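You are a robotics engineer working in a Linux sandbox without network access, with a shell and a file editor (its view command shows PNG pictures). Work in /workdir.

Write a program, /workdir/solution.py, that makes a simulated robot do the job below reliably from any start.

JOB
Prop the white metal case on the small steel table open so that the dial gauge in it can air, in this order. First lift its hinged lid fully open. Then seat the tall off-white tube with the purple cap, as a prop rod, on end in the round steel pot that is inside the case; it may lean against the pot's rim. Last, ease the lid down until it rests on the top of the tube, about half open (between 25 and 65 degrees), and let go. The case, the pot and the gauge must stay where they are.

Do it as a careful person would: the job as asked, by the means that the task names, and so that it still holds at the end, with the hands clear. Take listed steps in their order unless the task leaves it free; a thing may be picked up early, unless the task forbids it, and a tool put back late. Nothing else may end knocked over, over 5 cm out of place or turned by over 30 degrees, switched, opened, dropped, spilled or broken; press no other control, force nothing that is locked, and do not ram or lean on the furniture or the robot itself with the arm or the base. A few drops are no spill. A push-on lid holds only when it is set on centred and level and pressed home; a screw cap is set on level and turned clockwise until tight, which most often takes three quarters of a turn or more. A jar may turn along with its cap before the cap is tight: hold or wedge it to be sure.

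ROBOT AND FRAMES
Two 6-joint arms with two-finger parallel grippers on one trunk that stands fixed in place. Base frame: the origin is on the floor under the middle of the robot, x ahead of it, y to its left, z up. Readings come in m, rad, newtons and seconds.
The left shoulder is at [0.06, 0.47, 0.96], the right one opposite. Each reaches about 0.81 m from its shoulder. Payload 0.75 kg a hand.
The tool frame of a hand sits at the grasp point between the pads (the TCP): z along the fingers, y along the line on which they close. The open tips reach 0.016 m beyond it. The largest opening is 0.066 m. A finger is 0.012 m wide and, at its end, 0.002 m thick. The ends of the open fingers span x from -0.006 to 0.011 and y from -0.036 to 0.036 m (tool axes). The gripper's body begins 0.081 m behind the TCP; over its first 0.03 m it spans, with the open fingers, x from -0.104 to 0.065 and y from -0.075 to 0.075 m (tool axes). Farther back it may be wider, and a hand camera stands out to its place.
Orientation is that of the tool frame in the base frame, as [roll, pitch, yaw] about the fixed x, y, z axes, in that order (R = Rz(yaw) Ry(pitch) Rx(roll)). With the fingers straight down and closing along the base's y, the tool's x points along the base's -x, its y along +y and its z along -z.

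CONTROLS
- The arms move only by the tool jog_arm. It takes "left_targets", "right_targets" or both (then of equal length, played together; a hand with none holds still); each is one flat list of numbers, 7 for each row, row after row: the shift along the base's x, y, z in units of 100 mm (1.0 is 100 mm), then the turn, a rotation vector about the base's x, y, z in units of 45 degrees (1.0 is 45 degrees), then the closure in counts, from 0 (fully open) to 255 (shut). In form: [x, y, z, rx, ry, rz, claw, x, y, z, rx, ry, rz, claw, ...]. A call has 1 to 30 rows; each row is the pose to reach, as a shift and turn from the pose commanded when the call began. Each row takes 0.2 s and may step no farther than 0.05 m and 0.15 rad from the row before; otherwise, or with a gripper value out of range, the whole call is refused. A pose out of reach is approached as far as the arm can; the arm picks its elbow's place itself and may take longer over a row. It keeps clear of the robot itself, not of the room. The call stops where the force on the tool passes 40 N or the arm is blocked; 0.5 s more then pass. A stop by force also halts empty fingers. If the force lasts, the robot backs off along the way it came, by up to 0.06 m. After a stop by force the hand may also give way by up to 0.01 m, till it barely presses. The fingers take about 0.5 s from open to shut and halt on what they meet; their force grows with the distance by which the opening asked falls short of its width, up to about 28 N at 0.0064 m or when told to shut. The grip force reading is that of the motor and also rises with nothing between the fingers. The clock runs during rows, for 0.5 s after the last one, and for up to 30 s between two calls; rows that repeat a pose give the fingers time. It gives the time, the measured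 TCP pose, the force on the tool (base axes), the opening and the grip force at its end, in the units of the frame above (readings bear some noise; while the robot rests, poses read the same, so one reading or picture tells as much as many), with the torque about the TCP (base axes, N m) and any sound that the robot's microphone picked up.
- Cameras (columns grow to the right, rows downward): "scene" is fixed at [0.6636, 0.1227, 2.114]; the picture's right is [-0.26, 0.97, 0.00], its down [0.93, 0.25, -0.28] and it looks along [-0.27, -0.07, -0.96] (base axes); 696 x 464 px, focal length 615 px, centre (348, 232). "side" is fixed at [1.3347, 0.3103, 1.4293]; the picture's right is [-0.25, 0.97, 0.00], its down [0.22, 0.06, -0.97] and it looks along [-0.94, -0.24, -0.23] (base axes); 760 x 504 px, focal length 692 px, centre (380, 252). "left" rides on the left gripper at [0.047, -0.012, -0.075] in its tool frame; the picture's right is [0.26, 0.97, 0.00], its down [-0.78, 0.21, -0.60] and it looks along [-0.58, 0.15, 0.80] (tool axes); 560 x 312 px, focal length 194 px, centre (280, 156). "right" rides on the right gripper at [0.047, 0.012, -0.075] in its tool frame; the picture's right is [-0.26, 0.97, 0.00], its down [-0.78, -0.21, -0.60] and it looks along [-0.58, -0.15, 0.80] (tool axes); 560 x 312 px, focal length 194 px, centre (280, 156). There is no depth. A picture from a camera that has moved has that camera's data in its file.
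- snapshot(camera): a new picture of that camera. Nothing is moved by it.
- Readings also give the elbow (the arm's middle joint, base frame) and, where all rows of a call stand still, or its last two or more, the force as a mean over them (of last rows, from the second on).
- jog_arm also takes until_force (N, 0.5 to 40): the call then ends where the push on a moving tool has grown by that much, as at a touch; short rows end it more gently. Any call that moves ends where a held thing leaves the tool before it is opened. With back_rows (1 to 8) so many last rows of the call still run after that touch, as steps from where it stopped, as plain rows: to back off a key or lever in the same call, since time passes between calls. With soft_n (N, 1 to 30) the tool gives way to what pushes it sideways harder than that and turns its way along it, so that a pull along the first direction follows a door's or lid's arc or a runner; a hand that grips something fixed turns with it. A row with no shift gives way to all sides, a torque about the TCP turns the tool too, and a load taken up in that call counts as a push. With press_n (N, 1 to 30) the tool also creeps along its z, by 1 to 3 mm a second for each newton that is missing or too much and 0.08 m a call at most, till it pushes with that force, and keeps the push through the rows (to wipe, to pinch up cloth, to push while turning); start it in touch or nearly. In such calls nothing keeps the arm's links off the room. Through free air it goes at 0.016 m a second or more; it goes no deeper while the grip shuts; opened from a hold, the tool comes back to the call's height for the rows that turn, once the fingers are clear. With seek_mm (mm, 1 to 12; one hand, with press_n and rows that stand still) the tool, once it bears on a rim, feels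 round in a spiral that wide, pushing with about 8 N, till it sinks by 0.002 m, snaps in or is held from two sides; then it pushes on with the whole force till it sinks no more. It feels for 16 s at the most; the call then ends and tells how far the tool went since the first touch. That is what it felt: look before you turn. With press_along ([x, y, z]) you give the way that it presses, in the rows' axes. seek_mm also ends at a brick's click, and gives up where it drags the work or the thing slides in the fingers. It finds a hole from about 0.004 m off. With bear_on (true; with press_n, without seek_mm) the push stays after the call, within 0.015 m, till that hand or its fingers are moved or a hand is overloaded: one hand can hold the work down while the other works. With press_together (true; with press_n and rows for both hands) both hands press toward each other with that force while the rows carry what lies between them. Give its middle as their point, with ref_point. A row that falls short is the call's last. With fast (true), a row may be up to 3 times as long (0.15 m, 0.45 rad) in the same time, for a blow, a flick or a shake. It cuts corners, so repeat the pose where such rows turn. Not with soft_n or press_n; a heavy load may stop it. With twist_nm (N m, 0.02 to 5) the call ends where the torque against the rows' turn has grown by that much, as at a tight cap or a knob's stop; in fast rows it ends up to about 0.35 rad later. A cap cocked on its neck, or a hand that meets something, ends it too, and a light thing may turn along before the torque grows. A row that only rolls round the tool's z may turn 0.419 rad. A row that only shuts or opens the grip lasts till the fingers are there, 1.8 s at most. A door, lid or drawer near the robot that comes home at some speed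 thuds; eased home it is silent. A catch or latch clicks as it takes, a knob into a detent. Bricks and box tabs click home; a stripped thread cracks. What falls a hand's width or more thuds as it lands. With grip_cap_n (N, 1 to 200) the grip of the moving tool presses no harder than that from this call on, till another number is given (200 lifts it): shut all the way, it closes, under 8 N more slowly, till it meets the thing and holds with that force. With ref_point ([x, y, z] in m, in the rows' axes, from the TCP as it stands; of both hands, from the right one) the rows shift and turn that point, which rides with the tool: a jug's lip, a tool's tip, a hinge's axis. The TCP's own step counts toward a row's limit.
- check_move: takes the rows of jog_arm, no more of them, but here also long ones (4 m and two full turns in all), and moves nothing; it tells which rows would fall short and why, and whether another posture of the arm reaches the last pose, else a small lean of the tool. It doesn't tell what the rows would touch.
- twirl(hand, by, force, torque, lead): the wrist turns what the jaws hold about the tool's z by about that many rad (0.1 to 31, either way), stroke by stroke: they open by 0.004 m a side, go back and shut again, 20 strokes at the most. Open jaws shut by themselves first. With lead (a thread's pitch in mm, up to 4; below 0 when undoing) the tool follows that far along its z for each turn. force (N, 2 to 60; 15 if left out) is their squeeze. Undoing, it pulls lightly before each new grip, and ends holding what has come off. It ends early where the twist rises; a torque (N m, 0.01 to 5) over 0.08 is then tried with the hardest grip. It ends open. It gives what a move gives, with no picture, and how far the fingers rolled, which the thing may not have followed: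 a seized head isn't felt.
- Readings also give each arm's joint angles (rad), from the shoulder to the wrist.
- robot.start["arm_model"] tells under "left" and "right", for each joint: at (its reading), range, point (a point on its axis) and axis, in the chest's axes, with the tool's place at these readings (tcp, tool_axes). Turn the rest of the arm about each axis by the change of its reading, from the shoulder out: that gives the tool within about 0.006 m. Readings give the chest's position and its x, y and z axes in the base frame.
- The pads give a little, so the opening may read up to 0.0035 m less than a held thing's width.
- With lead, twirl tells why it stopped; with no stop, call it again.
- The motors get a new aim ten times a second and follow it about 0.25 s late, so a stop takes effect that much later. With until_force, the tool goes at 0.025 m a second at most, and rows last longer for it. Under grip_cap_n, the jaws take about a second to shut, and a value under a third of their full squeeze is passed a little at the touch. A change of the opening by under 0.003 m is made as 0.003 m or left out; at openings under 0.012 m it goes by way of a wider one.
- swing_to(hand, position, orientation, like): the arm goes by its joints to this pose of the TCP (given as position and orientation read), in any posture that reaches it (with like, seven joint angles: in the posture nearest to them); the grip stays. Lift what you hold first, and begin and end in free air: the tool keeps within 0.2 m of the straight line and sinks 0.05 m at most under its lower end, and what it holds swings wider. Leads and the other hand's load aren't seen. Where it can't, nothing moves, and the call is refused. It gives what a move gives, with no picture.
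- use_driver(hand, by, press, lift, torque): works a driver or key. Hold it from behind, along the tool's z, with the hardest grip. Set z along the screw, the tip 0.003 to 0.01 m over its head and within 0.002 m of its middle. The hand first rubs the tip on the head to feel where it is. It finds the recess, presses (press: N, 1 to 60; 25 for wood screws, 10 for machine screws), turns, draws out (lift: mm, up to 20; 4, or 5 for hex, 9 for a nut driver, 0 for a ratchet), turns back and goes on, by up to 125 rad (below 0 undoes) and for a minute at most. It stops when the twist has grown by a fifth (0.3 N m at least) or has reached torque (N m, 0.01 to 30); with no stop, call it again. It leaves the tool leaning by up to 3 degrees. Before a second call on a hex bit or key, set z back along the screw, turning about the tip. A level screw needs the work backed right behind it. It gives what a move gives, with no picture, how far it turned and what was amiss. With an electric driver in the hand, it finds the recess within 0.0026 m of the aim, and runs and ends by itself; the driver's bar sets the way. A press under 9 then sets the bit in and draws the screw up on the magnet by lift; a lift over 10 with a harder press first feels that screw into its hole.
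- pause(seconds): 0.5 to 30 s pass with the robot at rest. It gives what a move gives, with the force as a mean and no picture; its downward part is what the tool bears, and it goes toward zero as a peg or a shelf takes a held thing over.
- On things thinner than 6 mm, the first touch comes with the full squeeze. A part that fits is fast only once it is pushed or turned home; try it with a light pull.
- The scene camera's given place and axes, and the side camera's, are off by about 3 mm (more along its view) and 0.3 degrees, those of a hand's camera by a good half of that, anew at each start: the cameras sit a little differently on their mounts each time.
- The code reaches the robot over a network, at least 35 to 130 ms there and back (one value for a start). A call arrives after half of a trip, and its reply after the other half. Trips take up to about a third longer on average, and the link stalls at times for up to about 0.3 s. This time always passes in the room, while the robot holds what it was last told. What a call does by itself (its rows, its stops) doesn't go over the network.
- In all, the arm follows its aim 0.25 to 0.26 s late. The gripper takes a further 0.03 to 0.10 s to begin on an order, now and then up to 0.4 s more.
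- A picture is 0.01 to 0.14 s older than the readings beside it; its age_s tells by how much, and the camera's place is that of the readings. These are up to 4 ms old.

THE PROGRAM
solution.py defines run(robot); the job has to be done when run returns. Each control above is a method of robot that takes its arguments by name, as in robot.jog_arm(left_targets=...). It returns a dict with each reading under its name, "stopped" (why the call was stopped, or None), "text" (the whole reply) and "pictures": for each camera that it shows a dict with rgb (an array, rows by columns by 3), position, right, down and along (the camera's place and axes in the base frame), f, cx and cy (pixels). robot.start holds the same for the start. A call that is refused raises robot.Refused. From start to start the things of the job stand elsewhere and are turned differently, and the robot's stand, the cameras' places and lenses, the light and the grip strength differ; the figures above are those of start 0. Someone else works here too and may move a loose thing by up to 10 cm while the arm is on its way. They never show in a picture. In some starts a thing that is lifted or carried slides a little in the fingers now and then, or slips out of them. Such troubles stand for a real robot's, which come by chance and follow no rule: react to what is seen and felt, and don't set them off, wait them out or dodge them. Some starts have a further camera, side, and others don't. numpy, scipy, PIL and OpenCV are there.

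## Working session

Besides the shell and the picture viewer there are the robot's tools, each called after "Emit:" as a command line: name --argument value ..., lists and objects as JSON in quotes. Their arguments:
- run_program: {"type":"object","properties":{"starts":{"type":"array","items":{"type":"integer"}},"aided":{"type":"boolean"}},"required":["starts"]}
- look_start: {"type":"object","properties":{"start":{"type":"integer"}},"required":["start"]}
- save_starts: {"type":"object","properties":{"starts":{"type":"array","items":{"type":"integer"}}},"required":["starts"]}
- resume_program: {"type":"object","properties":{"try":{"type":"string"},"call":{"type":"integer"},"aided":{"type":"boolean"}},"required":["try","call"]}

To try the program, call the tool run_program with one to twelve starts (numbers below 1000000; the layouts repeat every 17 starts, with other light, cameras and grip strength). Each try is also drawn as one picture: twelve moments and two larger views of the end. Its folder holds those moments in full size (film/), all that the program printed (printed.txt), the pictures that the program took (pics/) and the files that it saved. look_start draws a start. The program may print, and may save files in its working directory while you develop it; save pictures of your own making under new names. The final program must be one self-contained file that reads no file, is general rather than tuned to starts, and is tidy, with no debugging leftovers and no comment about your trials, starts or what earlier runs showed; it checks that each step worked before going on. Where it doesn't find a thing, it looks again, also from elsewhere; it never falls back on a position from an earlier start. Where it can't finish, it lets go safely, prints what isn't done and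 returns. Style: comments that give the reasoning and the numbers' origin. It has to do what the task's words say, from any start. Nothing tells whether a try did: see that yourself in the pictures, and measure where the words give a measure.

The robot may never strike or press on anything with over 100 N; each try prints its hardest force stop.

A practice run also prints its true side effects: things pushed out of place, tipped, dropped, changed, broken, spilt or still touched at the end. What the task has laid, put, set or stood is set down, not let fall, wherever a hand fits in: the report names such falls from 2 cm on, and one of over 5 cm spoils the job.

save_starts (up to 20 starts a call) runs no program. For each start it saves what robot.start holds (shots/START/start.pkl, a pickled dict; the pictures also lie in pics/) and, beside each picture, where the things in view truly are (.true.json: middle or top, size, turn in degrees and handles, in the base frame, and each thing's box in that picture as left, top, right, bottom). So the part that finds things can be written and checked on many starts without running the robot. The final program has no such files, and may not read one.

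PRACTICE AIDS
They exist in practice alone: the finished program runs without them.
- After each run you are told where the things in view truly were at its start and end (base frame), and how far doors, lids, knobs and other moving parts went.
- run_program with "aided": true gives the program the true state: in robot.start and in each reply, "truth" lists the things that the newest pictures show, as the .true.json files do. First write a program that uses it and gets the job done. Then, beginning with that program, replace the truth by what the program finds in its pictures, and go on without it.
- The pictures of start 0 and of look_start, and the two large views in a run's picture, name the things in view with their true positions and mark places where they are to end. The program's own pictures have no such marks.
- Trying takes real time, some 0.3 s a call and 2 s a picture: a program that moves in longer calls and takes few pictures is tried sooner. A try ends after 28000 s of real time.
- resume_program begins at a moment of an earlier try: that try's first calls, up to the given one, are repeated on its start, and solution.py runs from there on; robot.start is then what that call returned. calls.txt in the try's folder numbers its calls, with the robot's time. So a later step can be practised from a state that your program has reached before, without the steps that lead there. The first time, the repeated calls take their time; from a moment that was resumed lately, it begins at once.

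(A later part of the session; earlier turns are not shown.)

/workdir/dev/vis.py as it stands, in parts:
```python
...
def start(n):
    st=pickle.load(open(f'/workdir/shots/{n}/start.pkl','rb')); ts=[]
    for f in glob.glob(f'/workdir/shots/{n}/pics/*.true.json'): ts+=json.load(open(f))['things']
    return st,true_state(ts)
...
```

Emit:
run_program --starts '[95,97,100,101,102,103,104,105,106,107,108,109]'

```text
start 95: the program ran to its end; ended at 156 s after 85 calls; force stops 0; side effects: none; picture: runs/018_start95/film.png
truly, at the start (base frame, m): gauge case lid middle [0.51, 0.045, 1.063], turned to -0.0 degrees (shut 0.0, open 100.0); grease cartridge middle [0.437, 0.287, 1.025], turned -120.0 degrees; bronze bush middle [0.65, 0.344, 0.94], turned 90.0 degrees
truly, at the end (base frame, m): gauge case lid middle [0.511, 0.031, 1.122], turned to 43.6 degrees (shut 0.0, open 100.0); grease cartridge middle [0.441, 0.089, 1.04], turned -122.0 degrees; gauge case middle [0.511, 0.055, 0.982], turned 180.0 degrees; oil pot middle [0.442, 0.065, 0.968], turned 91.0 degrees; dial indicator middle [0.593, 0.042, 0.936], turned 90.0 degrees
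truly, parts that move: gauge case lid turns from 0 (shut) to 100 (open) degrees: -0 at the start, -0 to 100 on the way, 43.6 at the end
Done: the lid rests on the tube at 42 degrees.

start 97: the program ran to its end; ended at 184 s after 101 calls; force stops 0; side effects: none; picture: runs/018_start97/film.png
truly, at the start (base frame, m): gauge case lid middle [0.491, 0.101, 1.063], turned to -0.0 degrees (shut 0.0, open 100.0); grease cartridge middle [0.373, 0.346, 1.025], turned 101.0 degrees; bronze bush middle [0.631, 0.4, 0.94], turned 90.0 degrees
truly, at the end (base frame, m): gauge case lid middle [0.492, 0.088, 1.121], turned to 42.7 degrees (shut 0.0, open 100.0); grease cartridge middle [0.416, 0.145, 1.04], turned 100.0 degrees; oil pot top [0.421, 0.119, 0.933], turned 89.0 degrees; gauge case middle [0.492, 0.112, 0.982], turned -180.0 degrees; oil pot middle [0.421, 0.12, 0.967], turned 89.0 degrees; dial indicator middle [0.574, 0.099, 0.936], turned 90.0 degrees; bronze bush middle [0.631, 0.4, 0.94], turned 90.0 degrees
truly, parts that move: gauge case lid turns from 0 (shut) to 100 (open) degrees: -0 at the start, -0 to 100 on the way, 42.7 at the end
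Done: the lid rests on the tube at 42 degrees.

start 100: the program ran to its end; ended at 157 s after 79 calls; force stops 1, the hardest at 40 N; side effects: none; picture: runs/018_start100/film.png
truly, at the start (base frame, m): gauge case lid middle [0.51, -0.167, 1.063], turned to -0.0 degrees (shut 0.0, open 100.0); grease cartridge middle [0.535, -0.004, 1.025], turned -64.0 degrees; oil pot middle [0.44, -0.148, 0.966], turned 90.0 degrees; gauge case middle [0.51, -0.155, 0.982], turned -180.0 degrees
truly, at the end (base frame, m): gauge case lid middle [0.51, -0.186, 1.131], turned to 51.3 degrees (shut 0.0, open 100.0); grease cartridge middle [0.439, -0.133, 1.038], turned -73.0 degrees; gauge case middle [0.51, -0.155, 0.982], turned 180.0 degrees; oil pot middle [0.44, -0.145, 0.966], turned 89.0 degrees; dial indicator middle [0.593, -0.168, 0.936], turned 90.0 degrees
truly, parts that move: gauge case lid turns from 0 (shut) to 100 (open) degrees: -0 at the start, -0 to 100 on the way, 51.3 at the end
Done: the lid rests on the tube at 50 degrees.

start 101: the program ran to its end; ended at 179 s after 99 calls; force stops 0; side effects: none; picture: runs/018_start101/film.png
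truly, at the start (base frame, m): gauge case lid middle [0.543, 0.051, 1.063], turned to -0.0 degrees (shut 0.0, open 100.0); grease cartridge middle [0.577, 0.273, 1.025], turned 116.0 degrees; oil pot top [0.473, 0.07, 0.932], turned 90.0 degrees
truly, at the end (base frame, m): gauge case lid middle [0.545, 0.036, 1.122], turned to 43.1 degrees (shut 0.0, open 100.0); grease cartridge middle [0.477, 0.094, 1.04], turned 117.0 degrees; gauge case middle [0.544, 0.06, 0.982], turned -180.0 degrees; oil pot middle [0.475, 0.07, 0.968], turned 91.0 degrees; dial indicator middle [0.627, 0.048, 0.936], turned 90.0 degrees
truly, parts that move: gauge case lid turns from 0 (shut) to 100 (open) degrees: -0 at the start, -0 to 100 on the way, 43.1 at the end
Done: the lid rests on the tube at 42 degrees.

start 102: the program ran to its end; ended at 148 s after 89 calls; force stops 0; side effects: none; picture: runs/018_start102/film.png
truly, at the start (base frame, m): gauge case lid middle [0.542, 0.001, 1.063], turned to -0.0 degrees (shut 0.0, open 100.0); grease cartridge middle [0.61, 0.185, 1.025], turned 156.0 degrees
truly, at the end (base frame, m): gauge case lid middle [0.544, -0.014, 1.123], turned to 44.1 degrees (shut 0.0, open 100.0); grease cartridge middle [0.471, 0.043, 1.04], turned 133.0 degrees; gauge case middle [0.544, 0.011, 0.982], turned -179.0 degrees; oil pot middle [0.473, 0.02, 0.968], turned 91.0 degrees; dial indicator middle [0.626, -0.001, 0.936], turned 91.0 degrees
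truly, parts that move: gauge case lid turns from 0 (shut) to 100 (open) degrees: -0 at the start, -0 to 100 on the way, 44.1 at the end
Done: the lid rests on the tube at 44 degrees.

start 103: the program ran to its end; ended at 142 s after 74 calls; force stops 0; side effects: none; picture: runs/018_start103/film.png
truly, at the start (base frame, m): gauge case lid middle [0.507, 0.001, 1.063], turned to -0.0 degrees (shut 0.0, open 100.0); grease cartridge middle [0.511, 0.197, 1.025], turned -75.0 degrees; bronze bush middle [0.647, 0.3, 0.94], turned 90.0 degrees
truly, at the end (base frame, m): gauge case lid middle [0.509, -0.01, 1.122], turned to 43.1 degrees (shut 0.0, open 100.0); grease cartridge middle [0.438, 0.046, 1.04], turned -74.0 degrees; gauge case middle [0.508, 0.014, 0.982], turned -180.0 degrees; oil pot middle [0.439, 0.021, 0.966], turned 91.0 degrees; dial indicator middle [0.591, 0.002, 0.936], turned 90.0 degrees
truly, parts that move: gauge case lid turns from 0 (shut) to 100 (open) degrees: -0 at the start, -0 to 100 on the way, 43.1 at the end
Done: the lid rests on the tube at 43 degrees.

start 104: the program ran to its end; ended at 125 s after 72 calls; force stops 0; side effects: none; picture: runs/018_start104/film.png
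truly, at the start (base frame, m): gauge case lid middle [0.46, 0.002, 1.063], turned to -0.0 degrees (shut 0.0, open 100.0); grease cartridge middle [0.356, 0.18, 1.025], turned -7.0 degrees; bronze bush middle [0.6, 0.301, 0.94], turned 90.0 degrees
truly, at the end (base frame, m): gauge case lid middle [0.461, -0.01, 1.122], turned to 43.5 degrees (shut 0.0, open 100.0); grease cartridge middle [0.394, 0.047, 1.04], turned -8.0 degrees; oil pot top [0.391, 0.022, 0.934], turned 91.0 degrees; gauge case middle [0.461, 0.014, 0.982], turned -180.0 degrees; oil pot middle [0.391, 0.023, 0.968], turned 91.0 degrees; dial indicator middle [0.544, 0.002, 0.936], turned 90.0 degrees
truly, parts that move: gauge case lid turns from 0 (shut) to 100 (open) degrees: -0 at the start, -0 to 100 on the way, 43.5 at the end
Done: the lid rests on the tube at 43 degrees.

start 105: the program ran to its end; ended at 121 s after 71 calls; force stops 0; side effects: none; picture: runs/018_start105/film.png
truly, at the start (base frame, m): gauge case lid middle [0.405, 0.001, 1.063], turned to -0.0 degrees (shut 0.0, open 100.0); grease cartridge middle [0.436, 0.303, 1.025], turned -171.0 degrees; bronze bush middle [0.545, 0.3, 0.94], turned 90.0 degrees
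truly, at the end (base frame, m): gauge case lid middle [0.405, -0.013, 1.124], turned to 44.8 degrees (shut 0.0, open 100.0); grease cartridge middle [0.335, 0.044, 1.04], turned -173.0 degrees; gauge case middle [0.405, 0.012, 0.982], turned -180.0 degrees; oil pot middle [0.335, 0.022, 0.967], turned 89.0 degrees; dial indicator middle [0.488, 0.0, 0.936], turned 90.0 degrees; bronze bush middle [0.545, 0.3, 0.94], turned 90.0 degrees
truly, parts that move: gauge case lid turns from 0 (shut) to 100 (open) degrees: -0 at the start, -0 to 100 on the way, 44.8 at the end
Done: the lid rests on the tube at 44 degrees.

start 106: the program ran to its end; ended at 125 s after 74 calls; force stops 0; side effects: none; picture: runs/018_start106/film.png
truly, at the start (base frame, m): gauge case lid middle [0.46, -0.098, 1.063], turned to -0.0 degrees (shut 0.0, open 100.0); grease cartridge middle [0.322, 0.174, 1.025], turned 31.0 degrees; gauge case middle [0.46, -0.086, 0.982], turned -180.0 degrees
truly, at the end (base frame, m): gauge case lid middle [0.457, -0.113, 1.122], turned to 43.1 degrees (shut 0.0, open 100.0); grease cartridge middle [0.388, -0.055, 1.04], turned 29.0 degrees; oil pot top [0.388, -0.081, 0.934], turned 91.0 degrees; gauge case middle [0.457, -0.089, 0.982], turned 180.0 degrees; oil pot middle [0.388, -0.079, 0.968], turned 91.0 degrees; dial indicator middle [0.54, -0.102, 0.936], turned 90.0 degrees; bronze bush middle [0.6, 0.201, 0.94], turned 90.0 degrees
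truly, parts that move: gauge case lid turns from 0 (shut) to 100 (open) degrees: -0 at the start, -0 to 100 on the way, 43.1 at the end
Done: the lid rests on the tube at 42 degrees.

start 107: the program ran to its end; ended at 162 s after 92 calls; force stops 0; side effects: none; picture: runs/018_start107/film.png
truly, at the start (base frame, m): gauge case lid middle [0.56, -0.051, 1.063], turned to -0.0 degrees (shut 0.0, open 100.0); grease cartridge middle [0.551, 0.2, 1.025], turned 99.0 degrees
truly, at the end (base frame, m): gauge case lid middle [0.561, -0.064, 1.124], turned to 45.1 degrees (shut 0.0, open 100.0); grease cartridge middle [0.49, -0.007, 1.04], turned 97.0 degrees; gauge case middle [0.561, -0.039, 0.982], turned 180.0 degrees; oil pot middle [0.49, -0.029, 0.967], turned 89.0 degrees; dial indicator middle [0.643, -0.051, 0.936], turned 90.0 degrees
truly, parts that move: gauge case lid turns from 0 (shut) to 100 (open) degrees: -0 at the start, -0 to 100 on the way, 45.1 at the end
Attempt 1 ended: the left arm was stopped (stopped in row 5 (left hand): the held thing left the tool; the commanded pose is now the measured one).
Done: the lid rests on the tube at 45 degrees.

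start 108: the program ran to its end; ended at 127 s after 78 calls; force stops 0; side effects: none; picture: runs/018_start108/film.png
truly, at the start (base frame, m): gauge case lid middle [0.51, 0.018, 1.063], turned to -0.0 degrees (shut 0.0, open 100.0); grease cartridge middle [0.502, 0.176, 1.025], turned -46.0 degrees; bronze bush middle [0.65, 0.317, 0.94], turned 90.0 degrees
truly, at the end (base frame, m): gauge case lid middle [0.513, 0.004, 1.122], turned to 43.4 degrees (shut 0.0, open 100.0); grease cartridge middle [0.435, 0.06, 1.04], turned -46.0 degrees; gauge case middle [0.512, 0.028, 0.982], turned -179.0 degrees; oil pot middle [0.441, 0.036, 0.967], turned 90.0 degrees; dial indicator middle [0.595, 0.017, 0.936], turned 91.0 degrees
truly, parts that move: gauge case lid turns from 0 (shut) to 100 (open) degrees: -0 at the start, -0 to 99.7 on the way, 43.4 at the end
Done: the lid rests on the tube at 43 degrees.

start 109: the program ran to its end; ended at 148 s after 88 calls; force stops 0; side effects: none; picture: runs/018_start109/film.png
truly, at the start (base frame, m): gauge case lid middle [0.46, -0.127, 1.063], turned to -0.0 degrees (shut 0.0, open 100.0); grease cartridge middle [0.464, 0.177, 1.025], turned 101.0 degrees; oil pot middle [0.39, -0.108, 0.966], turned 90.0 degrees; gauge case middle [0.46, -0.115, 0.982], turned -180.0 degrees
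truly, at the end (base frame, m): gauge case lid middle [0.459, -0.142, 1.119], turned to 41.0 degrees (shut 0.0, open 100.0); grease cartridge middle [0.388, -0.088, 1.04], turned 91.0 degrees; gauge case middle [0.459, -0.12, 0.982], turned -179.0 degrees; oil pot middle [0.389, -0.113, 0.966], turned 91.0 degrees; dial indicator middle [0.542, -0.131, 0.936], turned 91.0 degrees
truly, parts that move: gauge case lid turns from 0 (shut) to 100 (open) degrees: -0 at the start, -0 to 99.8 on the way, 41 at the end
Done: the lid rests on the tube at 40 degrees.
```

View /workdir/runs/018_start107/film.png

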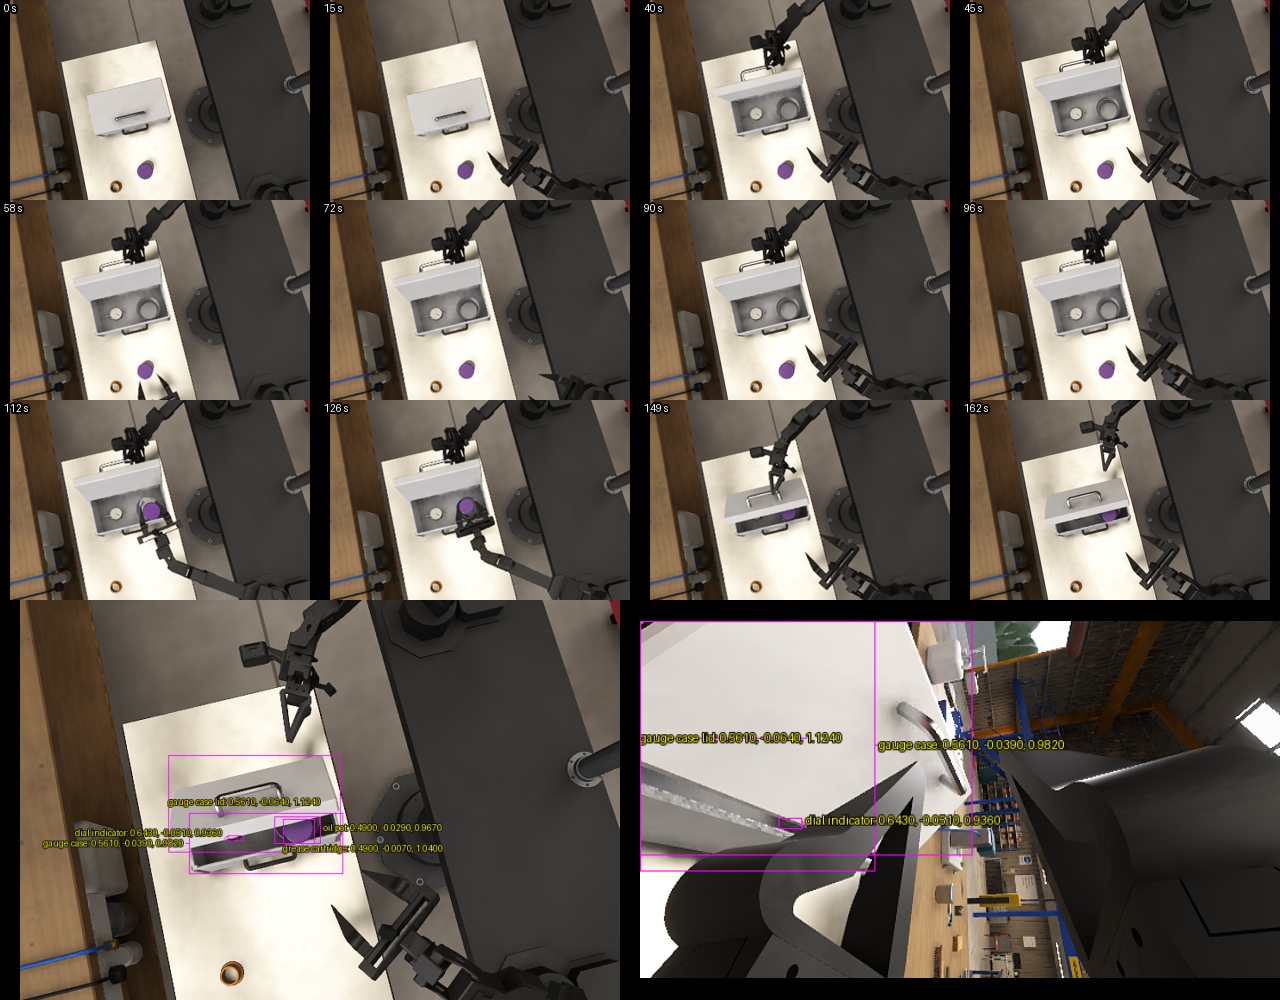

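View /workdir/runs/018_start100/film.png

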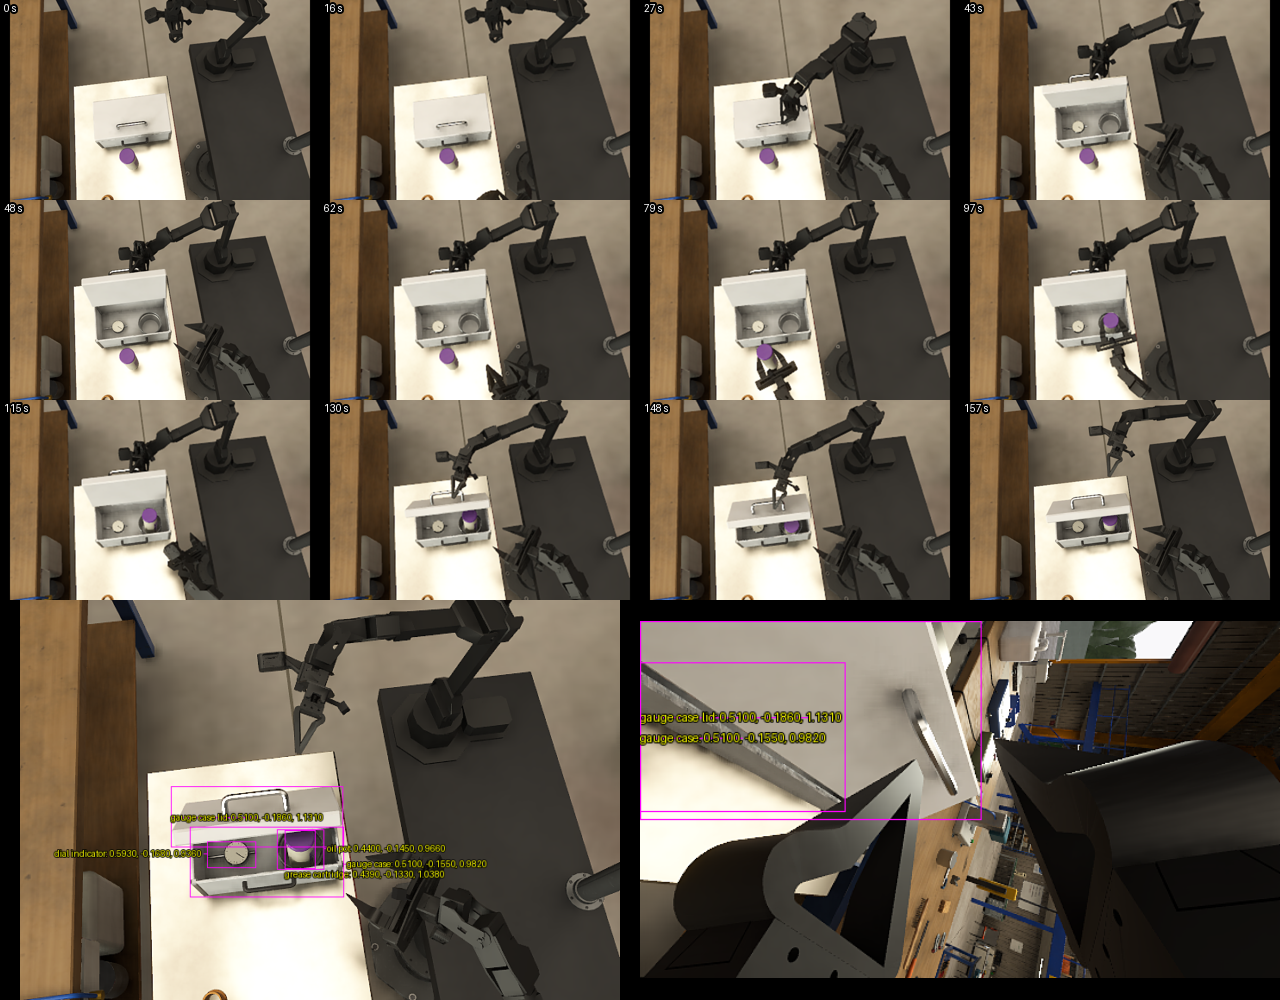

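```bash
cd /workdir && cp solution.py solution_run018.py && rm -rf src_v3 && cp -r src src_v3 && cat runs/018_start107/calls.txt | cut -c1-200 && ls runs/018_start107 runs/018_start107/pics
```

```text
1 0.1 s snapshot
2 0.3 s snapshot
3 14.9 s jog_arm
4 16.3 s jog_arm
5 16.4 s snapshot
6 18.4 s jog_arm
7 22.7 s jog_arm
8 22.7 s snapshot
9 24.3 s jog_arm
10 24.3 s snapshot
11 26.1 s jog_arm
12 27.7 s jog_arm
13 33.9 s jog_arm
14 33.9 s snapshot
15 37.3 s jog_arm
16 37.3 s snapshot
17 40.3 s jog_arm
18 40.4 s snapshot
19 42.9 s jog_arm
20 43.0 s snapshot
21 43.4 s snapshot
22 43.6 s snapshot
23 45.0 s snapshot
24 45.2 s snapshot
25 45.4 s snapshot
26 51.6 s jog_arm
27 55.6 s jog_arm
28 55.7 s snapshot
29 57.6 s jog_arm
30 57.6 s snapshot
31 59.5 s jog_arm
32 61.1 s jog_arm
33 63.5 s jog_arm
34 64.5 s pause
35 66.1 s jog_arm
36 68.4 s jog_arm
37 72.4 s jog_arm
38 72.5 s snapshot
39 72.6 s snapshot
40 72.8 s snapshot
41 89.0 s jog_arm
42 89.0 s snapshot
43 89.5 s snapshot
44 89.6 s snapshot
45 91.0 s snapshot
46 91.1 s snapshot
47 91.3 s snapshot
48 96.4 s jog_arm
49 100.5 s jog_arm
50 100.5 s snapshot
51 102.3 s jog_arm
52 102.4 s snapshot
53 104.3 s jog_arm
54 105.9 s jog_arm
55 107.6 s jog_arm
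56 107.7 s snapshot
57 112.0 s jog_arm
58 112.1 s snapshot
59 114.4 s jog_arm
60 114.5 s snapshot
61 118.0 s jog_arm
62 118.0 s snapshot
63 122.3 s jog_arm
64 122.4 s snapshot
65 124.1 s jog_arm
66 125.6 s jog_arm
67 128.6 s jog_arm
68 132.6 s jog_arm
69 132.7 s snapshot
70 133.1 s snapshot
71 136.1 s jog_arm
72 136.1 s snapshot
73 138.9 s jog_arm
74 138.9 s snapshot
75 140.9 s jog_arm
76 140.9 s snapshot
77 143.0 s jog_arm
78 143.0 s snapshot
79 145.1 s jog_arm
80 145.2 s snapshot
81 147.2 s jog_arm
82 147.3 s snapshot
83 149.4 s jog_arm
84 149.4 s snapshot
85 151.7 s jog_arm
86 151.8 s snapshot
87 153.7 s jog_arm
88 153.8 s snapshot
89 155.5 s jog_arm
90 158.1 s jog_arm
91 161.6 s pause
92 161.7 s snapshot
runs/018_start107:
calls.txt
film
film.png
pics
printed.txt
solution.py

runs/018_start107/pics:
000_left.json
000_left.png
000_right.json
000_right.png
000_scene.json
000_scene.png
000_side.json
000_side.png
001_scene.json
001_scene.png
002_side.json
002_side.png
006_left.json
006_left.png
010_right.json
010_right.png
012_right.json
012_right.png
017_left.json
017_left.png
019_left.json
019_left.png
022_left.json
022_left.png
024_left.json
024_left.png
025_scene.json
025_scene.png
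026_left.json
026_left.png
027_scene.json
027_scene.png
028_side.json
028_side.png
029_left.json
029_left.png
033_left.json
033_left.png
036_left.json
036_left.png
046_left.json
046_left.png
047_scene.json
047_scene.png
048_side.json
048_side.png
051_left.json
051_left.png
052_scene.json
052_scene.png
053_left.json
053_left.png
054_scene.json
054_scene.png
055_side.json
055_side.png
056_left.json
056_left.png
060_left.json
060_left.png
063_left.json
063_left.png
067_left.json
067_left.png
070_left.json
070_left.png
072_left.json
072_left.png
075_left.json
075_left.png
077_left.json
077_left.png
084_left.json
084_left.png
085_left.json
085_left.png
087_left.json
087_left.png
089_left.json
089_left.png
092_left.json
092_left.png
094_left.json
094_left.png
096_left.json
096_left.png
098_left.json
098_left.png
101_left.json
101_left.png
103_left.json
103_left.png
105_left.json
105_left.png
110_left.json
110_left.png
```

```bash
cd /workdir && tail -22 runs/018_start100/calls.txt && ls runs/018_start100/pics | grep png | tail -12 && ls runs/018_start100/film && python - <<'E'
import glob,cv2,numpy as np
fs=sorted(glob.glob('runs/018_start100/pics/*left.png'))[-9:]
ims=[cv2.putText(cv2.imread(f),f[-12:],(5,20),0,0.6,(0,0,255),2) for f in fs]
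cv2.imwrite('dev/m100.png',np.vstack([np.hstack(ims[i:i+3]) for i in (0,3,6)]))
E
```

```text
58 130.3 s jog_arm
59 130.3 s snapshot
60 132.5 s jog_arm
61 132.5 s snapshot
62 134.7 s jog_arm
63 134.8 s snapshot
64 136.9 s jog_arm
65 136.9 s snapshot
66 139.1 s jog_arm
67 139.2 s snapshot
68 141.3 s jog_arm
69 141.4 s snapshot
70 143.5 s jog_arm
71 143.6 s snapshot
72 145.7 s jog_arm
73 145.7 s snapshot
74 147.8 s jog_arm
75 147.9 s snapshot
76 149.8 s jog_arm
77 153.0 s jog_arm
78 156.5 s pause
79 156.6 s snapshot
070_left.png
072_left.png
075_left.png
077_left.png
079_left.png
081_left.png
084_left.png
086_left.png
088_left.png
090_left.png
093_left.png
098_left.png
00_0s.png
01_16s.png
02_27s.png
03_43s.png
04_48s.png
05_62s.png
06_79s.png
07_97s.png
08_115s.png
09_130s.png
10_148s.png
11_157s.png
```

View /workdir/dev/m100.png

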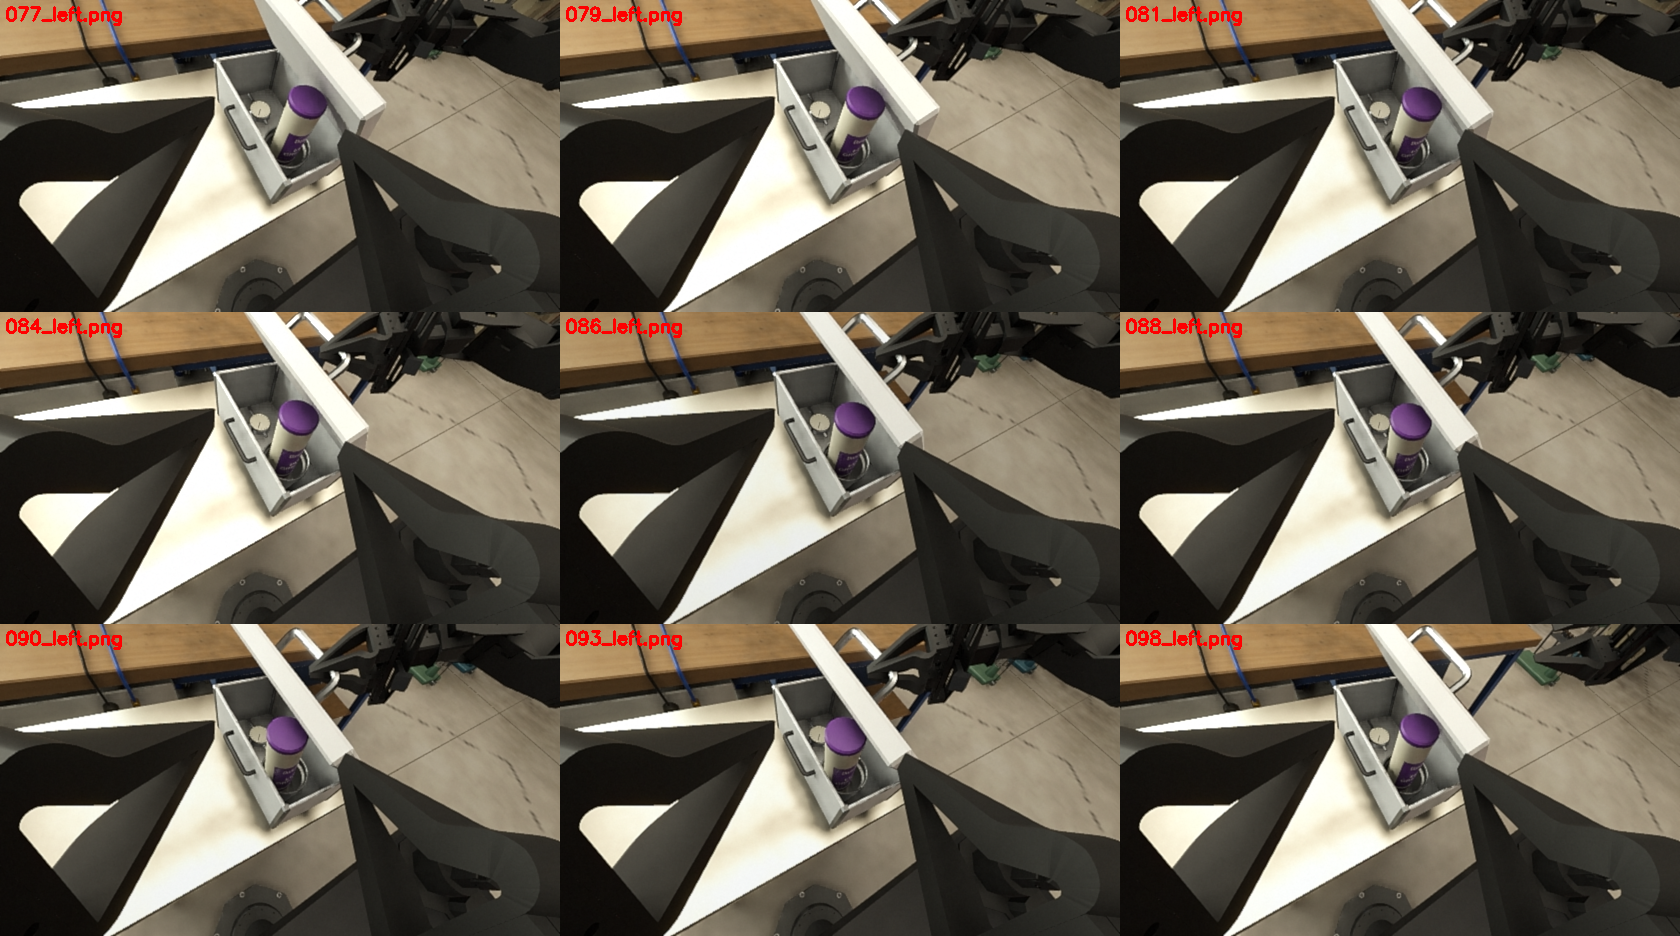

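```bash
cd /workdir && cat dev/hook.py dev/pr.sh dev/sum.sh dev/mv.py dev/build.sh; ls runs | tail -45 | tr '\n' ' '
```

```text
# ======== development wrapper ========
import pickle, time, traceback, sys
np.set_printoptions(precision=4, suppress=True, linewidth=200)
_LOG = []; _TRUE = {}; _run = run; _JOB = []; _MOVES = []
def _who():
    f = sys._getframe(2); names = []
    while f:
        if 'self' in f.f_locals and isinstance(f.f_locals['self'], Job) and f.f_code.co_name not in ('look', 'refine', 'believe', 'view', 'go', '<genexpr>'): names.append(f.f_code.co_name)
        f = f.f_back
    return names[0] if names else ''
class _Spy:
    def __init__(s, robot): s._r = robot; s.start = robot.start; s.Refused = robot.Refused; s._t(robot.start); s.n = 0
    def _t(s, r):
        t = r.get('truth'); t = t['things'] if isinstance(t, dict) else t
        for x in t or []:
            if 'centre' in x: _TRUE[x['name']] = x
    def __getattr__(s, name):
        def call(**kw):
            r = getattr(s._r, name)(**kw); s.n += 1
            if name == 'snapshot': s._t(r)
            else: _MOVES.append((s.n, _who(), kw, {k: v for k, v in r.items() if k not in ('pictures', 'truth')}))
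            extra = [l for l in r['text'].split('\n') if not l.startswith(('left_', 'right_', 'chest', 'time', 'taken')) and 'allow a turn' not in l and 'stops so far' not in l]
            if name != 'snapshot' and (extra or r['stopped']): print('  TEXT', s.n, _who(), extra)
            return r
        return call
def _i(v, k=1000): return '[' + ' '.join('%d' % round(x * k) for x in v) + ']'
def _truth():
    out = ''
    if 'gauge case lid' in _TRUE:
        x = _TRUE['gauge case lid']; _TRUE.setdefault('p0', np.array(x['pivot']))
        out += 'lid %.1f piv %s' % (x['now'], _i(np.array(x['pivot']) - _TRUE['p0']))
        if 'oil pot' in _TRUE and 'grease cartridge' in _TRUE:
            t = _TRUE['grease cartridge']; d = np.array(t['centre']) - _TRUE['oil pot']['centre'] - [0, 0, 0.071]
            if norm(d[:2]) < 0.06: out += ' mid %s tilt %s' % (_i(d), t['tilt'])
    return out
def _note(f, views, side):
    job = _JOB[0]; s = f.state; arm = getattr(job, side); who = _who(); sg = np.abs(f.sigma).sum(axis=0)
    _LOG.append(dict(who=who, pics=[v._args for v in views], side=side, guess=f.guess.copy(), state=s.copy(), parts=f.parts, sigma=f.sigma, truth=dict(_TRUE), n=job.robot.n, score=f.score))
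    txt = '%3d %s %s %.2f' % (job.robot.n, who[:10], side[0], f.score)
    if sg[HAND].any(): txt += ' e%s%s' % (_i(s[HAND]), _i(s[HAND_TURN], 1 / DEG))
    if sg[LID]: txt += ' LID %.1f' % (s[LID] / DEG)
    if sg[0]: txt += ' d%s' % _i((s - f.guess)[:2])
    if sg[POT].any(): txt += ' POT%s' % _i(s[POT])
    if sg[TUBE].any():
        d = to_part(s, 'pot', to_base(s, 'tube', -0.105 * Z)) - [0, 0, 0.117]
        txt += ' mid%s foot%s tilt%s' % (_i(d), _i(to_part(s, 'pot', to_base(s, 'tube', -0.21 * Z))), _i(s[TUBE_TURN][:2], 1 / DEG)) if norm(d[:2]) < 0.06 and job.pot_found else ' dt%s' % _i((s - f.guess)[TUBE])
        if 'grease cartridge' in _TRUE and norm(d[:2]) > 0.06: txt += ' terr%s' % _i(to_base(s, 'tube', -0.105 * Z) - _TRUE['grease cartridge']['centre'])
    a = job.right if who == 'watch' else arm
    txt += ' %sm%s g%.1f' % (a.side[0], _i(a.p - a.forward(a.aim)[0]), a.gap * 1000)
    print(txt, '|', _truth())
_fi = Fit.__init__
def _fi2(self, views, *a, **k):
    _fi(self, views, *a, **k)
    if sys._getframe(1).f_code.co_name in ('refine', 'locate_pot'): _note(self, views, next((v._args[1].side for v in views if v._args[1]), 'left'))
Fit.__init__ = _fi2
def _wrap(fn):
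    def g(views, *a, **k):
        f = fn(views, *a, **k); _note(f, views, 'left'); return f
    return g
find_case, find_pot, best_tube = _wrap(find_case), _wrap(find_pot), _wrap(best_tube)
_vi = View.__init__
def _vi2(self, picture, arm=None, balls=np.zeros((0, 4))):
    import types
    _vi(self, picture, arm, balls); self._args = (picture, arm and types.SimpleNamespace(p=arm.p, R=arm.R, gap=arm.gap, side=arm.side), balls)
View.__init__ = _vi2
_ji = Job.__init__
def _ji2(self, robot): _ji(self, robot); _JOB.append(self)
Job.__init__ = _ji2
def run(robot):
    t = time.time()
    try: _run(_Spy(robot))
    except Exception: print(traceback.format_exc()[-900:])
    pickle.dump(_LOG, open('log.pkl', 'wb')); pickle.dump(_MOVES, open('moves.pkl', 'wb')); print('real time %.0f' % (time.time() - t)); print(' ' * 2500)
# pr.sh START [pattern]
d=$(ls -d /workdir/runs/*_start$1 | tail -1); echo "== $d"; grep -v '^ *$' $d/printed.txt | grep -E "${2:-.}" | sed 's/\[ /[/g; s/\. / /g' | cut -c1-200
# sum.sh RUN
for d in /workdir/runs/$1_start*; do echo "== $(basename $d): $(grep -E 'TEXT|Attempt|Done|Not done|Error|Traceback' $d/printed.txt | sed 's/the force on the tool passed its limit at//; s/(the readings are.*//' | cut -c1-130 | tr '\n' '|') $(grep -E ' piv ' $d/printed.txt | tail -1 | sed 's/.*| //')"; done
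import pickle,sys,glob,numpy as np
np.set_printoptions(precision=3,suppress=True,linewidth=220)
d=sorted(glob.glob('/workdir/runs/*_start%s'%sys.argv[1]))[-1] if '_' not in sys.argv[1] else '/workdir/runs/'+sys.argv[1]
side=sys.argv[2]; a,b=int(sys.argv[3]),int(sys.argv[4])
for n,who,kw,r in pickle.load(open(d+'/moves.pkl','rb')):
    if a<=n<=b:
        rows=len(kw.get(side+'_targets',[]))//7
        print(n,who[:12],rows,'t%.1f'%r['time'],np.array(r[side+'_position']),'F',np.array(r[side+'_force']).round(0),'q',np.array(r[side+'_joint angles']).round(2),'g',r[side+'_finger_gap'],'STOP' if r['stopped'] else '')
cd /workdir; cat src/[a-y]_*.py > solution.py; [ "$1" = final ] || cat dev/hook.py >> solution.py; python -c "import ast;ast.parse(open('solution.py').read())"
013_start12 014_start1 014_start10 014_start12 014_start15 014_start16 014_start3 015_start13 015_start14 015_start17 015_start2 015_start28 015_start32 015_start4 015_start5 015_start6 015_start7 015_start8 015_start9 016_start18 016_start20 016_start22 016_start24 016_start27 016_start30 016_start31 016_start34 017_start19 017_start21 017_start24 017_start25 017_start30 017_start37 018_start100 018_start101 018_start102 018_start103 018_start104 018_start105 018_start106 018_start107 018_start108 018_start109 018_start95 018_start97 
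```

```bash
cd /workdir && cat > solution.py <<'E'
import numpy as np
from scipy.spatial.transform import Rotation
def show(robot, tag, r):
    robot.snapshot(camera='right')
    s = robot.snapshot(camera='left')
    t = s['truth']; t = t['things'] if isinstance(t, dict) else t
    d = {x['name']: x for x in t if 'centre' in x}
    print(tag, 'lid', d['gauge case lid']['now'], 'tube', d['grease cartridge']['centre'], d['grease cartridge'].get('tilt'), 'p', r['right_position'], 'g', r['right_finger_gap'], 'F', r['right_force'])
def run(robot):
    r = robot.pause(seconds=0.5); show(robot, 'start', r)
    r = robot.jog_arm(right_targets=([0]*6+[116])*3); show(robot, 'open', r)
    R = Rotation.from_euler('xyz', r['right_orientation']).as_matrix()
    print(R.round(2))
    for k in range(6):
        r = robot.jog_arm(right_targets=[*(-R[:, 2]*0.1).tolist(), 0, 0, 0, 116]); show(robot, 'back %d' % k, r)
    r = robot.pause(seconds=3); show(robot, 'end', r)
E
```

```text
(no output)
```

Emit:
resume_program --try "018_start100" --call 75 --aided true

```text
start 100: the program ran to its end; ended at 160 s after 27 calls; force stops 1, the hardest at 40 N; side effects: none; picture: runs/019_start100/film.png
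truly, at the start (base frame, m): gauge case lid middle [0.51, -0.167, 1.063], turned to -0.0 degrees (shut 0.0, open 100.0); grease cartridge middle [0.535, -0.004, 1.025], turned -64.0 degrees; oil pot middle [0.44, -0.148, 0.966], turned 90.0 degrees; gauge case middle [0.51, -0.155, 0.982], turned -180.0 degrees
truly, at the end (base frame, m): gauge case lid middle [0.511, -0.181, 1.123], turned to 44.5 degrees (shut 0.0, open 100.0); grease cartridge middle [0.437, -0.122, 1.04], turned -73.0 degrees; gauge case middle [0.511, -0.156, 0.982], turned 180.0 degrees; oil pot middle [0.44, -0.145, 0.967], turned 89.0 degrees; dial indicator middle [0.594, -0.168, 0.936], turned 90.0 degrees
truly, parts that move: gauge case lid turns from 0 (shut) to 100 (open) degrees: -0 at the start, -0 to 100 on the way, 44.5 at the end
start lid 44.4 tube [0.437, -0.12, 1.041] 10 p [0.4833, -0.1631, 1.1797] g 0.0073 F [-11.9, -10.6, -11.4]
open lid 44.6 tube [0.437, -0.122, 1.04] 9 p [0.4787, -0.1561, 1.1837] g 0.0363 F [-2.1, -2.8, -0.9]
[[-0.91 -0.04  0.42]
 [ 0.34  0.53  0.78]
 [-0.25  0.85 -0.47]]
back 0 lid 44.5 tube [0.437, -0.122, 1.04] 9 p [0.4791, -0.1589, 1.181] g 0.0363 F [11.7, 6.6, 4.5]
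back 1 lid 44.5 tube [0.437, -0.122, 1.04] 9 p [0.4774, -0.1661, 1.1816] g 0.0363 F [15.5, 8.7, 4.8]
back 2 lid 44.5 tube [0.437, -0.122, 1.04] 9 p [0.4727, -0.1745, 1.1873] g 0.0363 F [14.9, 8.4, 5.6]
back 3 lid 44.5 tube [0.437, -0.122, 1.04] 9 p [0.4686, -0.1819, 1.1926] g 0.0363 F [14.7, 8.2, 6.7]
back 4 lid 44.5 tube [0.437, -0.122, 1.04] 9 p [0.465, -0.1898, 1.1983] g 0.0363 F [15.0, 7.3, 6.2]
back 5 lid 44.5 tube [0.437, -0.122, 1.04] 9 p [0.4608, -0.1986, 1.2045] g 0.0363 F [15.5, 7.1, 6.9]
end lid 44.5 tube [0.437, -0.122, 1.04] 9 p [0.4601, -0.199, 1.2041] g 0.0363 F [12.2, 5.5, 4.4]
```

```bash
cd /workdir && cat > solution.py <<'E'
import numpy as np
from scipy.spatial.transform import Rotation
def show(robot, tag, r):
    robot.snapshot(camera='right')
    s = robot.snapshot(camera='left')
    t = s['truth']; t = t['things'] if isinstance(t, dict) else t
    d = {x['name']: x for x in t if 'centre' in x}
    print(tag, 'lid', d['gauge case lid']['now'], 'tube', d['grease cartridge']['centre'], d['grease cartridge'].get('tilt'), 'p', r['right_position'], r['right_orientation'], 'g', r['right_finger_gap'], 'F', r['right_force'])
def run(robot):
    print(robot.start.get('text'))
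    show(robot, 'start', robot.start)
    for k in range(3):
        r = robot.pause(seconds=2); show(robot, 'wait', r)
E
```

```text
(no output)
```

Emit:
resume_program --try "018_start100" --call 76 --aided true

```text
start 100: the program ran to its end; ended at 158 s after 11 calls; force stops 0; side effects: gauge case lid is still touched; picture: runs/020_start100/film.png
truly, at the start (base frame, m): gauge case lid middle [0.51, -0.167, 1.063], turned to -0.0 degrees (shut 0.0, open 100.0); grease cartridge middle [0.535, -0.004, 1.025], turned -64.0 degrees; oil pot middle [0.44, -0.148, 0.966], turned 90.0 degrees; gauge case middle [0.51, -0.155, 0.982], turned -180.0 degrees
truly, at the end (base frame, m): gauge case lid middle [0.511, -0.18, 1.123], turned to 44.4 degrees (shut 0.0, open 100.0); grease cartridge middle [0.437, -0.121, 1.04], turned -72.0 degrees; gauge case middle [0.511, -0.155, 0.982], turned 180.0 degrees; oil pot middle [0.44, -0.144, 0.967], turned 89.0 degrees; dial indicator middle [0.593, -0.168, 0.936], turned 90.0 degrees; bronze bush middle [0.65, 0.132, 0.94], turned 90.0 degrees
truly, parts that move: gauge case lid turns from 0 (shut) to 100 (open) degrees: -0 at the start, -0 to 44.5 on the way, 44.4 at the end
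time: 149.8
left_position: [0.3369, -0.0124, 1.2634]
left_orientation: [-3.098, -1.149, -0.701]
left_force: [1.9, -4.8, 1.0]
left_mean force: [1.9, -4.87, 0.75]
left_wrist_torque: [-0.06, 0.01, -0.03]
left_finger_gap: 0.0657
left_gripper_force: 0.0
left_joint angles: [1.229, 0.178, 0.0, 1.052, -0.66, 0.946, -2.477]
left_elbow: [0.0972, 0.365, 1.2448]
right_position: [0.4785, -0.1562, 1.1842]
right_orientation: [2.073, 0.253, 2.788]
right_force: [-12.5, -6.7, -8.2]
right_mean force: [-12.86, -7.24, -8.86]
right_wrist_torque: [0.21, -0.18, -0.22]
right_finger_gap: 0.0365
right_gripper_force: 0.5
right_joint angles: [0.44, 0.038, 0.0, 1.464, 0.801, 0.827, 0.34]
right_elbow: [0.124, -0.4401, 1.2571]
right joints allow a turn about the tool's z of: [2.618, -3.316]
chest position: [0.0001, 0.0, 0.9599]
chest axes: [[1.0, 0.0, 0.0], [0.0, 1.0, 0.0], [0.0, 0.0, 1.0]]
stops so far: 1, the hardest at 40 N
start lid 44.5 tube [0.437, -0.122, 1.04] 9 p [0.4785, -0.1562, 1.1842] [2.073, 0.253, 2.788] g 0.0365 F [-12.5, -6.7, -8.2]
wait lid 44.5 tube [0.437, -0.122, 1.04] 9 p [0.4787, -0.1561, 1.1845] [2.073, 0.255, 2.789] g 0.0365 F [-10.5, -5.6, -7.2]
wait lid 44.4 tube [0.437, -0.122, 1.04] 9 p [0.4788, -0.156, 1.1845] [2.073, 0.255, 2.789] g 0.0365 F [-4.7, -3.7, -2.9]
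wait lid 44.4 tube [0.437, -0.121, 1.04] 9 p [0.4789, -0.1559, 1.1844] [2.075, 0.255, 2.789] g 0.0365 F [-4.7, -3.3, -1.8]
```

Emit:
resume_program --try "018_start100" --call 77 --aided true

```text
start 100: the program ran to its end; ended at 161 s after 11 calls; force stops 0; side effects: none; picture: runs/021_start100/film.png
truly, at the start (base frame, m): gauge case lid middle [0.51, -0.167, 1.063], turned to -0.0 degrees (shut 0.0, open 100.0); grease cartridge middle [0.535, -0.004, 1.025], turned -64.0 degrees; oil pot middle [0.44, -0.148, 0.966], turned 90.0 degrees; gauge case middle [0.51, -0.155, 0.982], turned -180.0 degrees
truly, at the end (base frame, m): gauge case lid middle [0.51, -0.186, 1.131], turned to 51.3 degrees (shut 0.0, open 100.0); grease cartridge middle [0.439, -0.133, 1.038], turned -73.0 degrees; gauge case middle [0.51, -0.155, 0.982], turned 180.0 degrees; oil pot middle [0.44, -0.145, 0.966], turned 89.0 degrees; dial indicator middle [0.593, -0.168, 0.936], turned 90.0 degrees
truly, parts that move: gauge case lid turns from 0 (shut) to 100 (open) degrees: -0 at the start, -0 to 51.3 on the way, 51.3 at the end
time: 153.0
left_position: [0.3369, -0.0122, 1.2638]
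left_orientation: [-3.098, -1.149, -0.7]
left_force: [1.8, -4.7, 1.1]
left_wrist_torque: [-0.04, 0.02, -0.01]
left_finger_gap: 0.0657
left_gripper_force: 0.0
left_joint angles: [1.229, 0.178, 0.0, 1.052, -0.66, 0.946, -2.477]
left_elbow: [0.0971, 0.365, 1.245]
right_position: [0.4207, -0.2512, 1.2468]
right_orientation: [2.056, 0.258, 2.801]
right_force: [11.3, 4.0, 5.4]
right_wrist_torque: [-0.05, -0.19, -0.27]
right_finger_gap: 0.0363
right_gripper_force: 0.0
right_joint angles: [0.213, -0.215, 0.0, 1.546, 0.878, 1.112, 0.286]
right_elbow: [0.054, -0.471, 1.2659]
right joints allow a turn about the tool's z of: [2.793, -3.316]
chest position: [0.0001, 0.0, 0.9599]
chest axes: [[1.0, 0.0, 0.0], [0.0, 1.0, 0.0], [0.0, 0.0, 1.0]]
stops so far: 1, the hardest at 40 N
start lid 51.3 tube [0.439, -0.133, 1.038] 3 p [0.4207, -0.2512, 1.2468] [2.056, 0.258, 2.801] g 0.0363 F [11.3, 4.0, 5.4]
wait lid 51.3 tube [0.439, -0.133, 1.038] 3 p [0.4202, -0.2521, 1.2472] [2.056, 0.258, 2.8] g 0.0363 F [8.2, 4.0, 3.0]
wait lid 51.3 tube [0.439, -0.133, 1.038] 3 p [0.4199, -0.2523, 1.2475] [2.056, 0.258, 2.8] g 0.0363 F [8.3, 3.0, 1.8]
wait lid 51.3 tube [0.439, -0.133, 1.038] 3 p [0.4196, -0.2525, 1.2481] [2.054, 0.258, 2.8] g 0.0363 F [7.9, 2.8, 1.5]
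```

```bash
cd /workdir && ls runs/019_start100/pics runs/020_start100/pics | grep right.png | tr '\n' ' ' && python - <<'E'
import glob,cv2,numpy as np
fs=sorted(glob.glob('runs/019_start100/pics/*right.png'))
fs=fs[-9:][:6]
ims=[cv2.putText(cv2.resize(cv2.imread(f)[30:230,160:420],None,fx=2,fy=2,interpolation=cv2.INTER_CUBIC),f[-13:],(5,20),0,0.6,(0,0,255),2) for f in fs]
cv2.imwrite('dev/m100.png',np.vstack([np.hstack(ims[i:i+3]) for i in (0,3)]))
E
```

```text
097_right.png 100_right.png 103_right.png 106_right.png 109_right.png 112_right.png 115_right.png 119_right.png 122_right.png 098_right.png 101_right.png 104_right.png 108_right.png 
```

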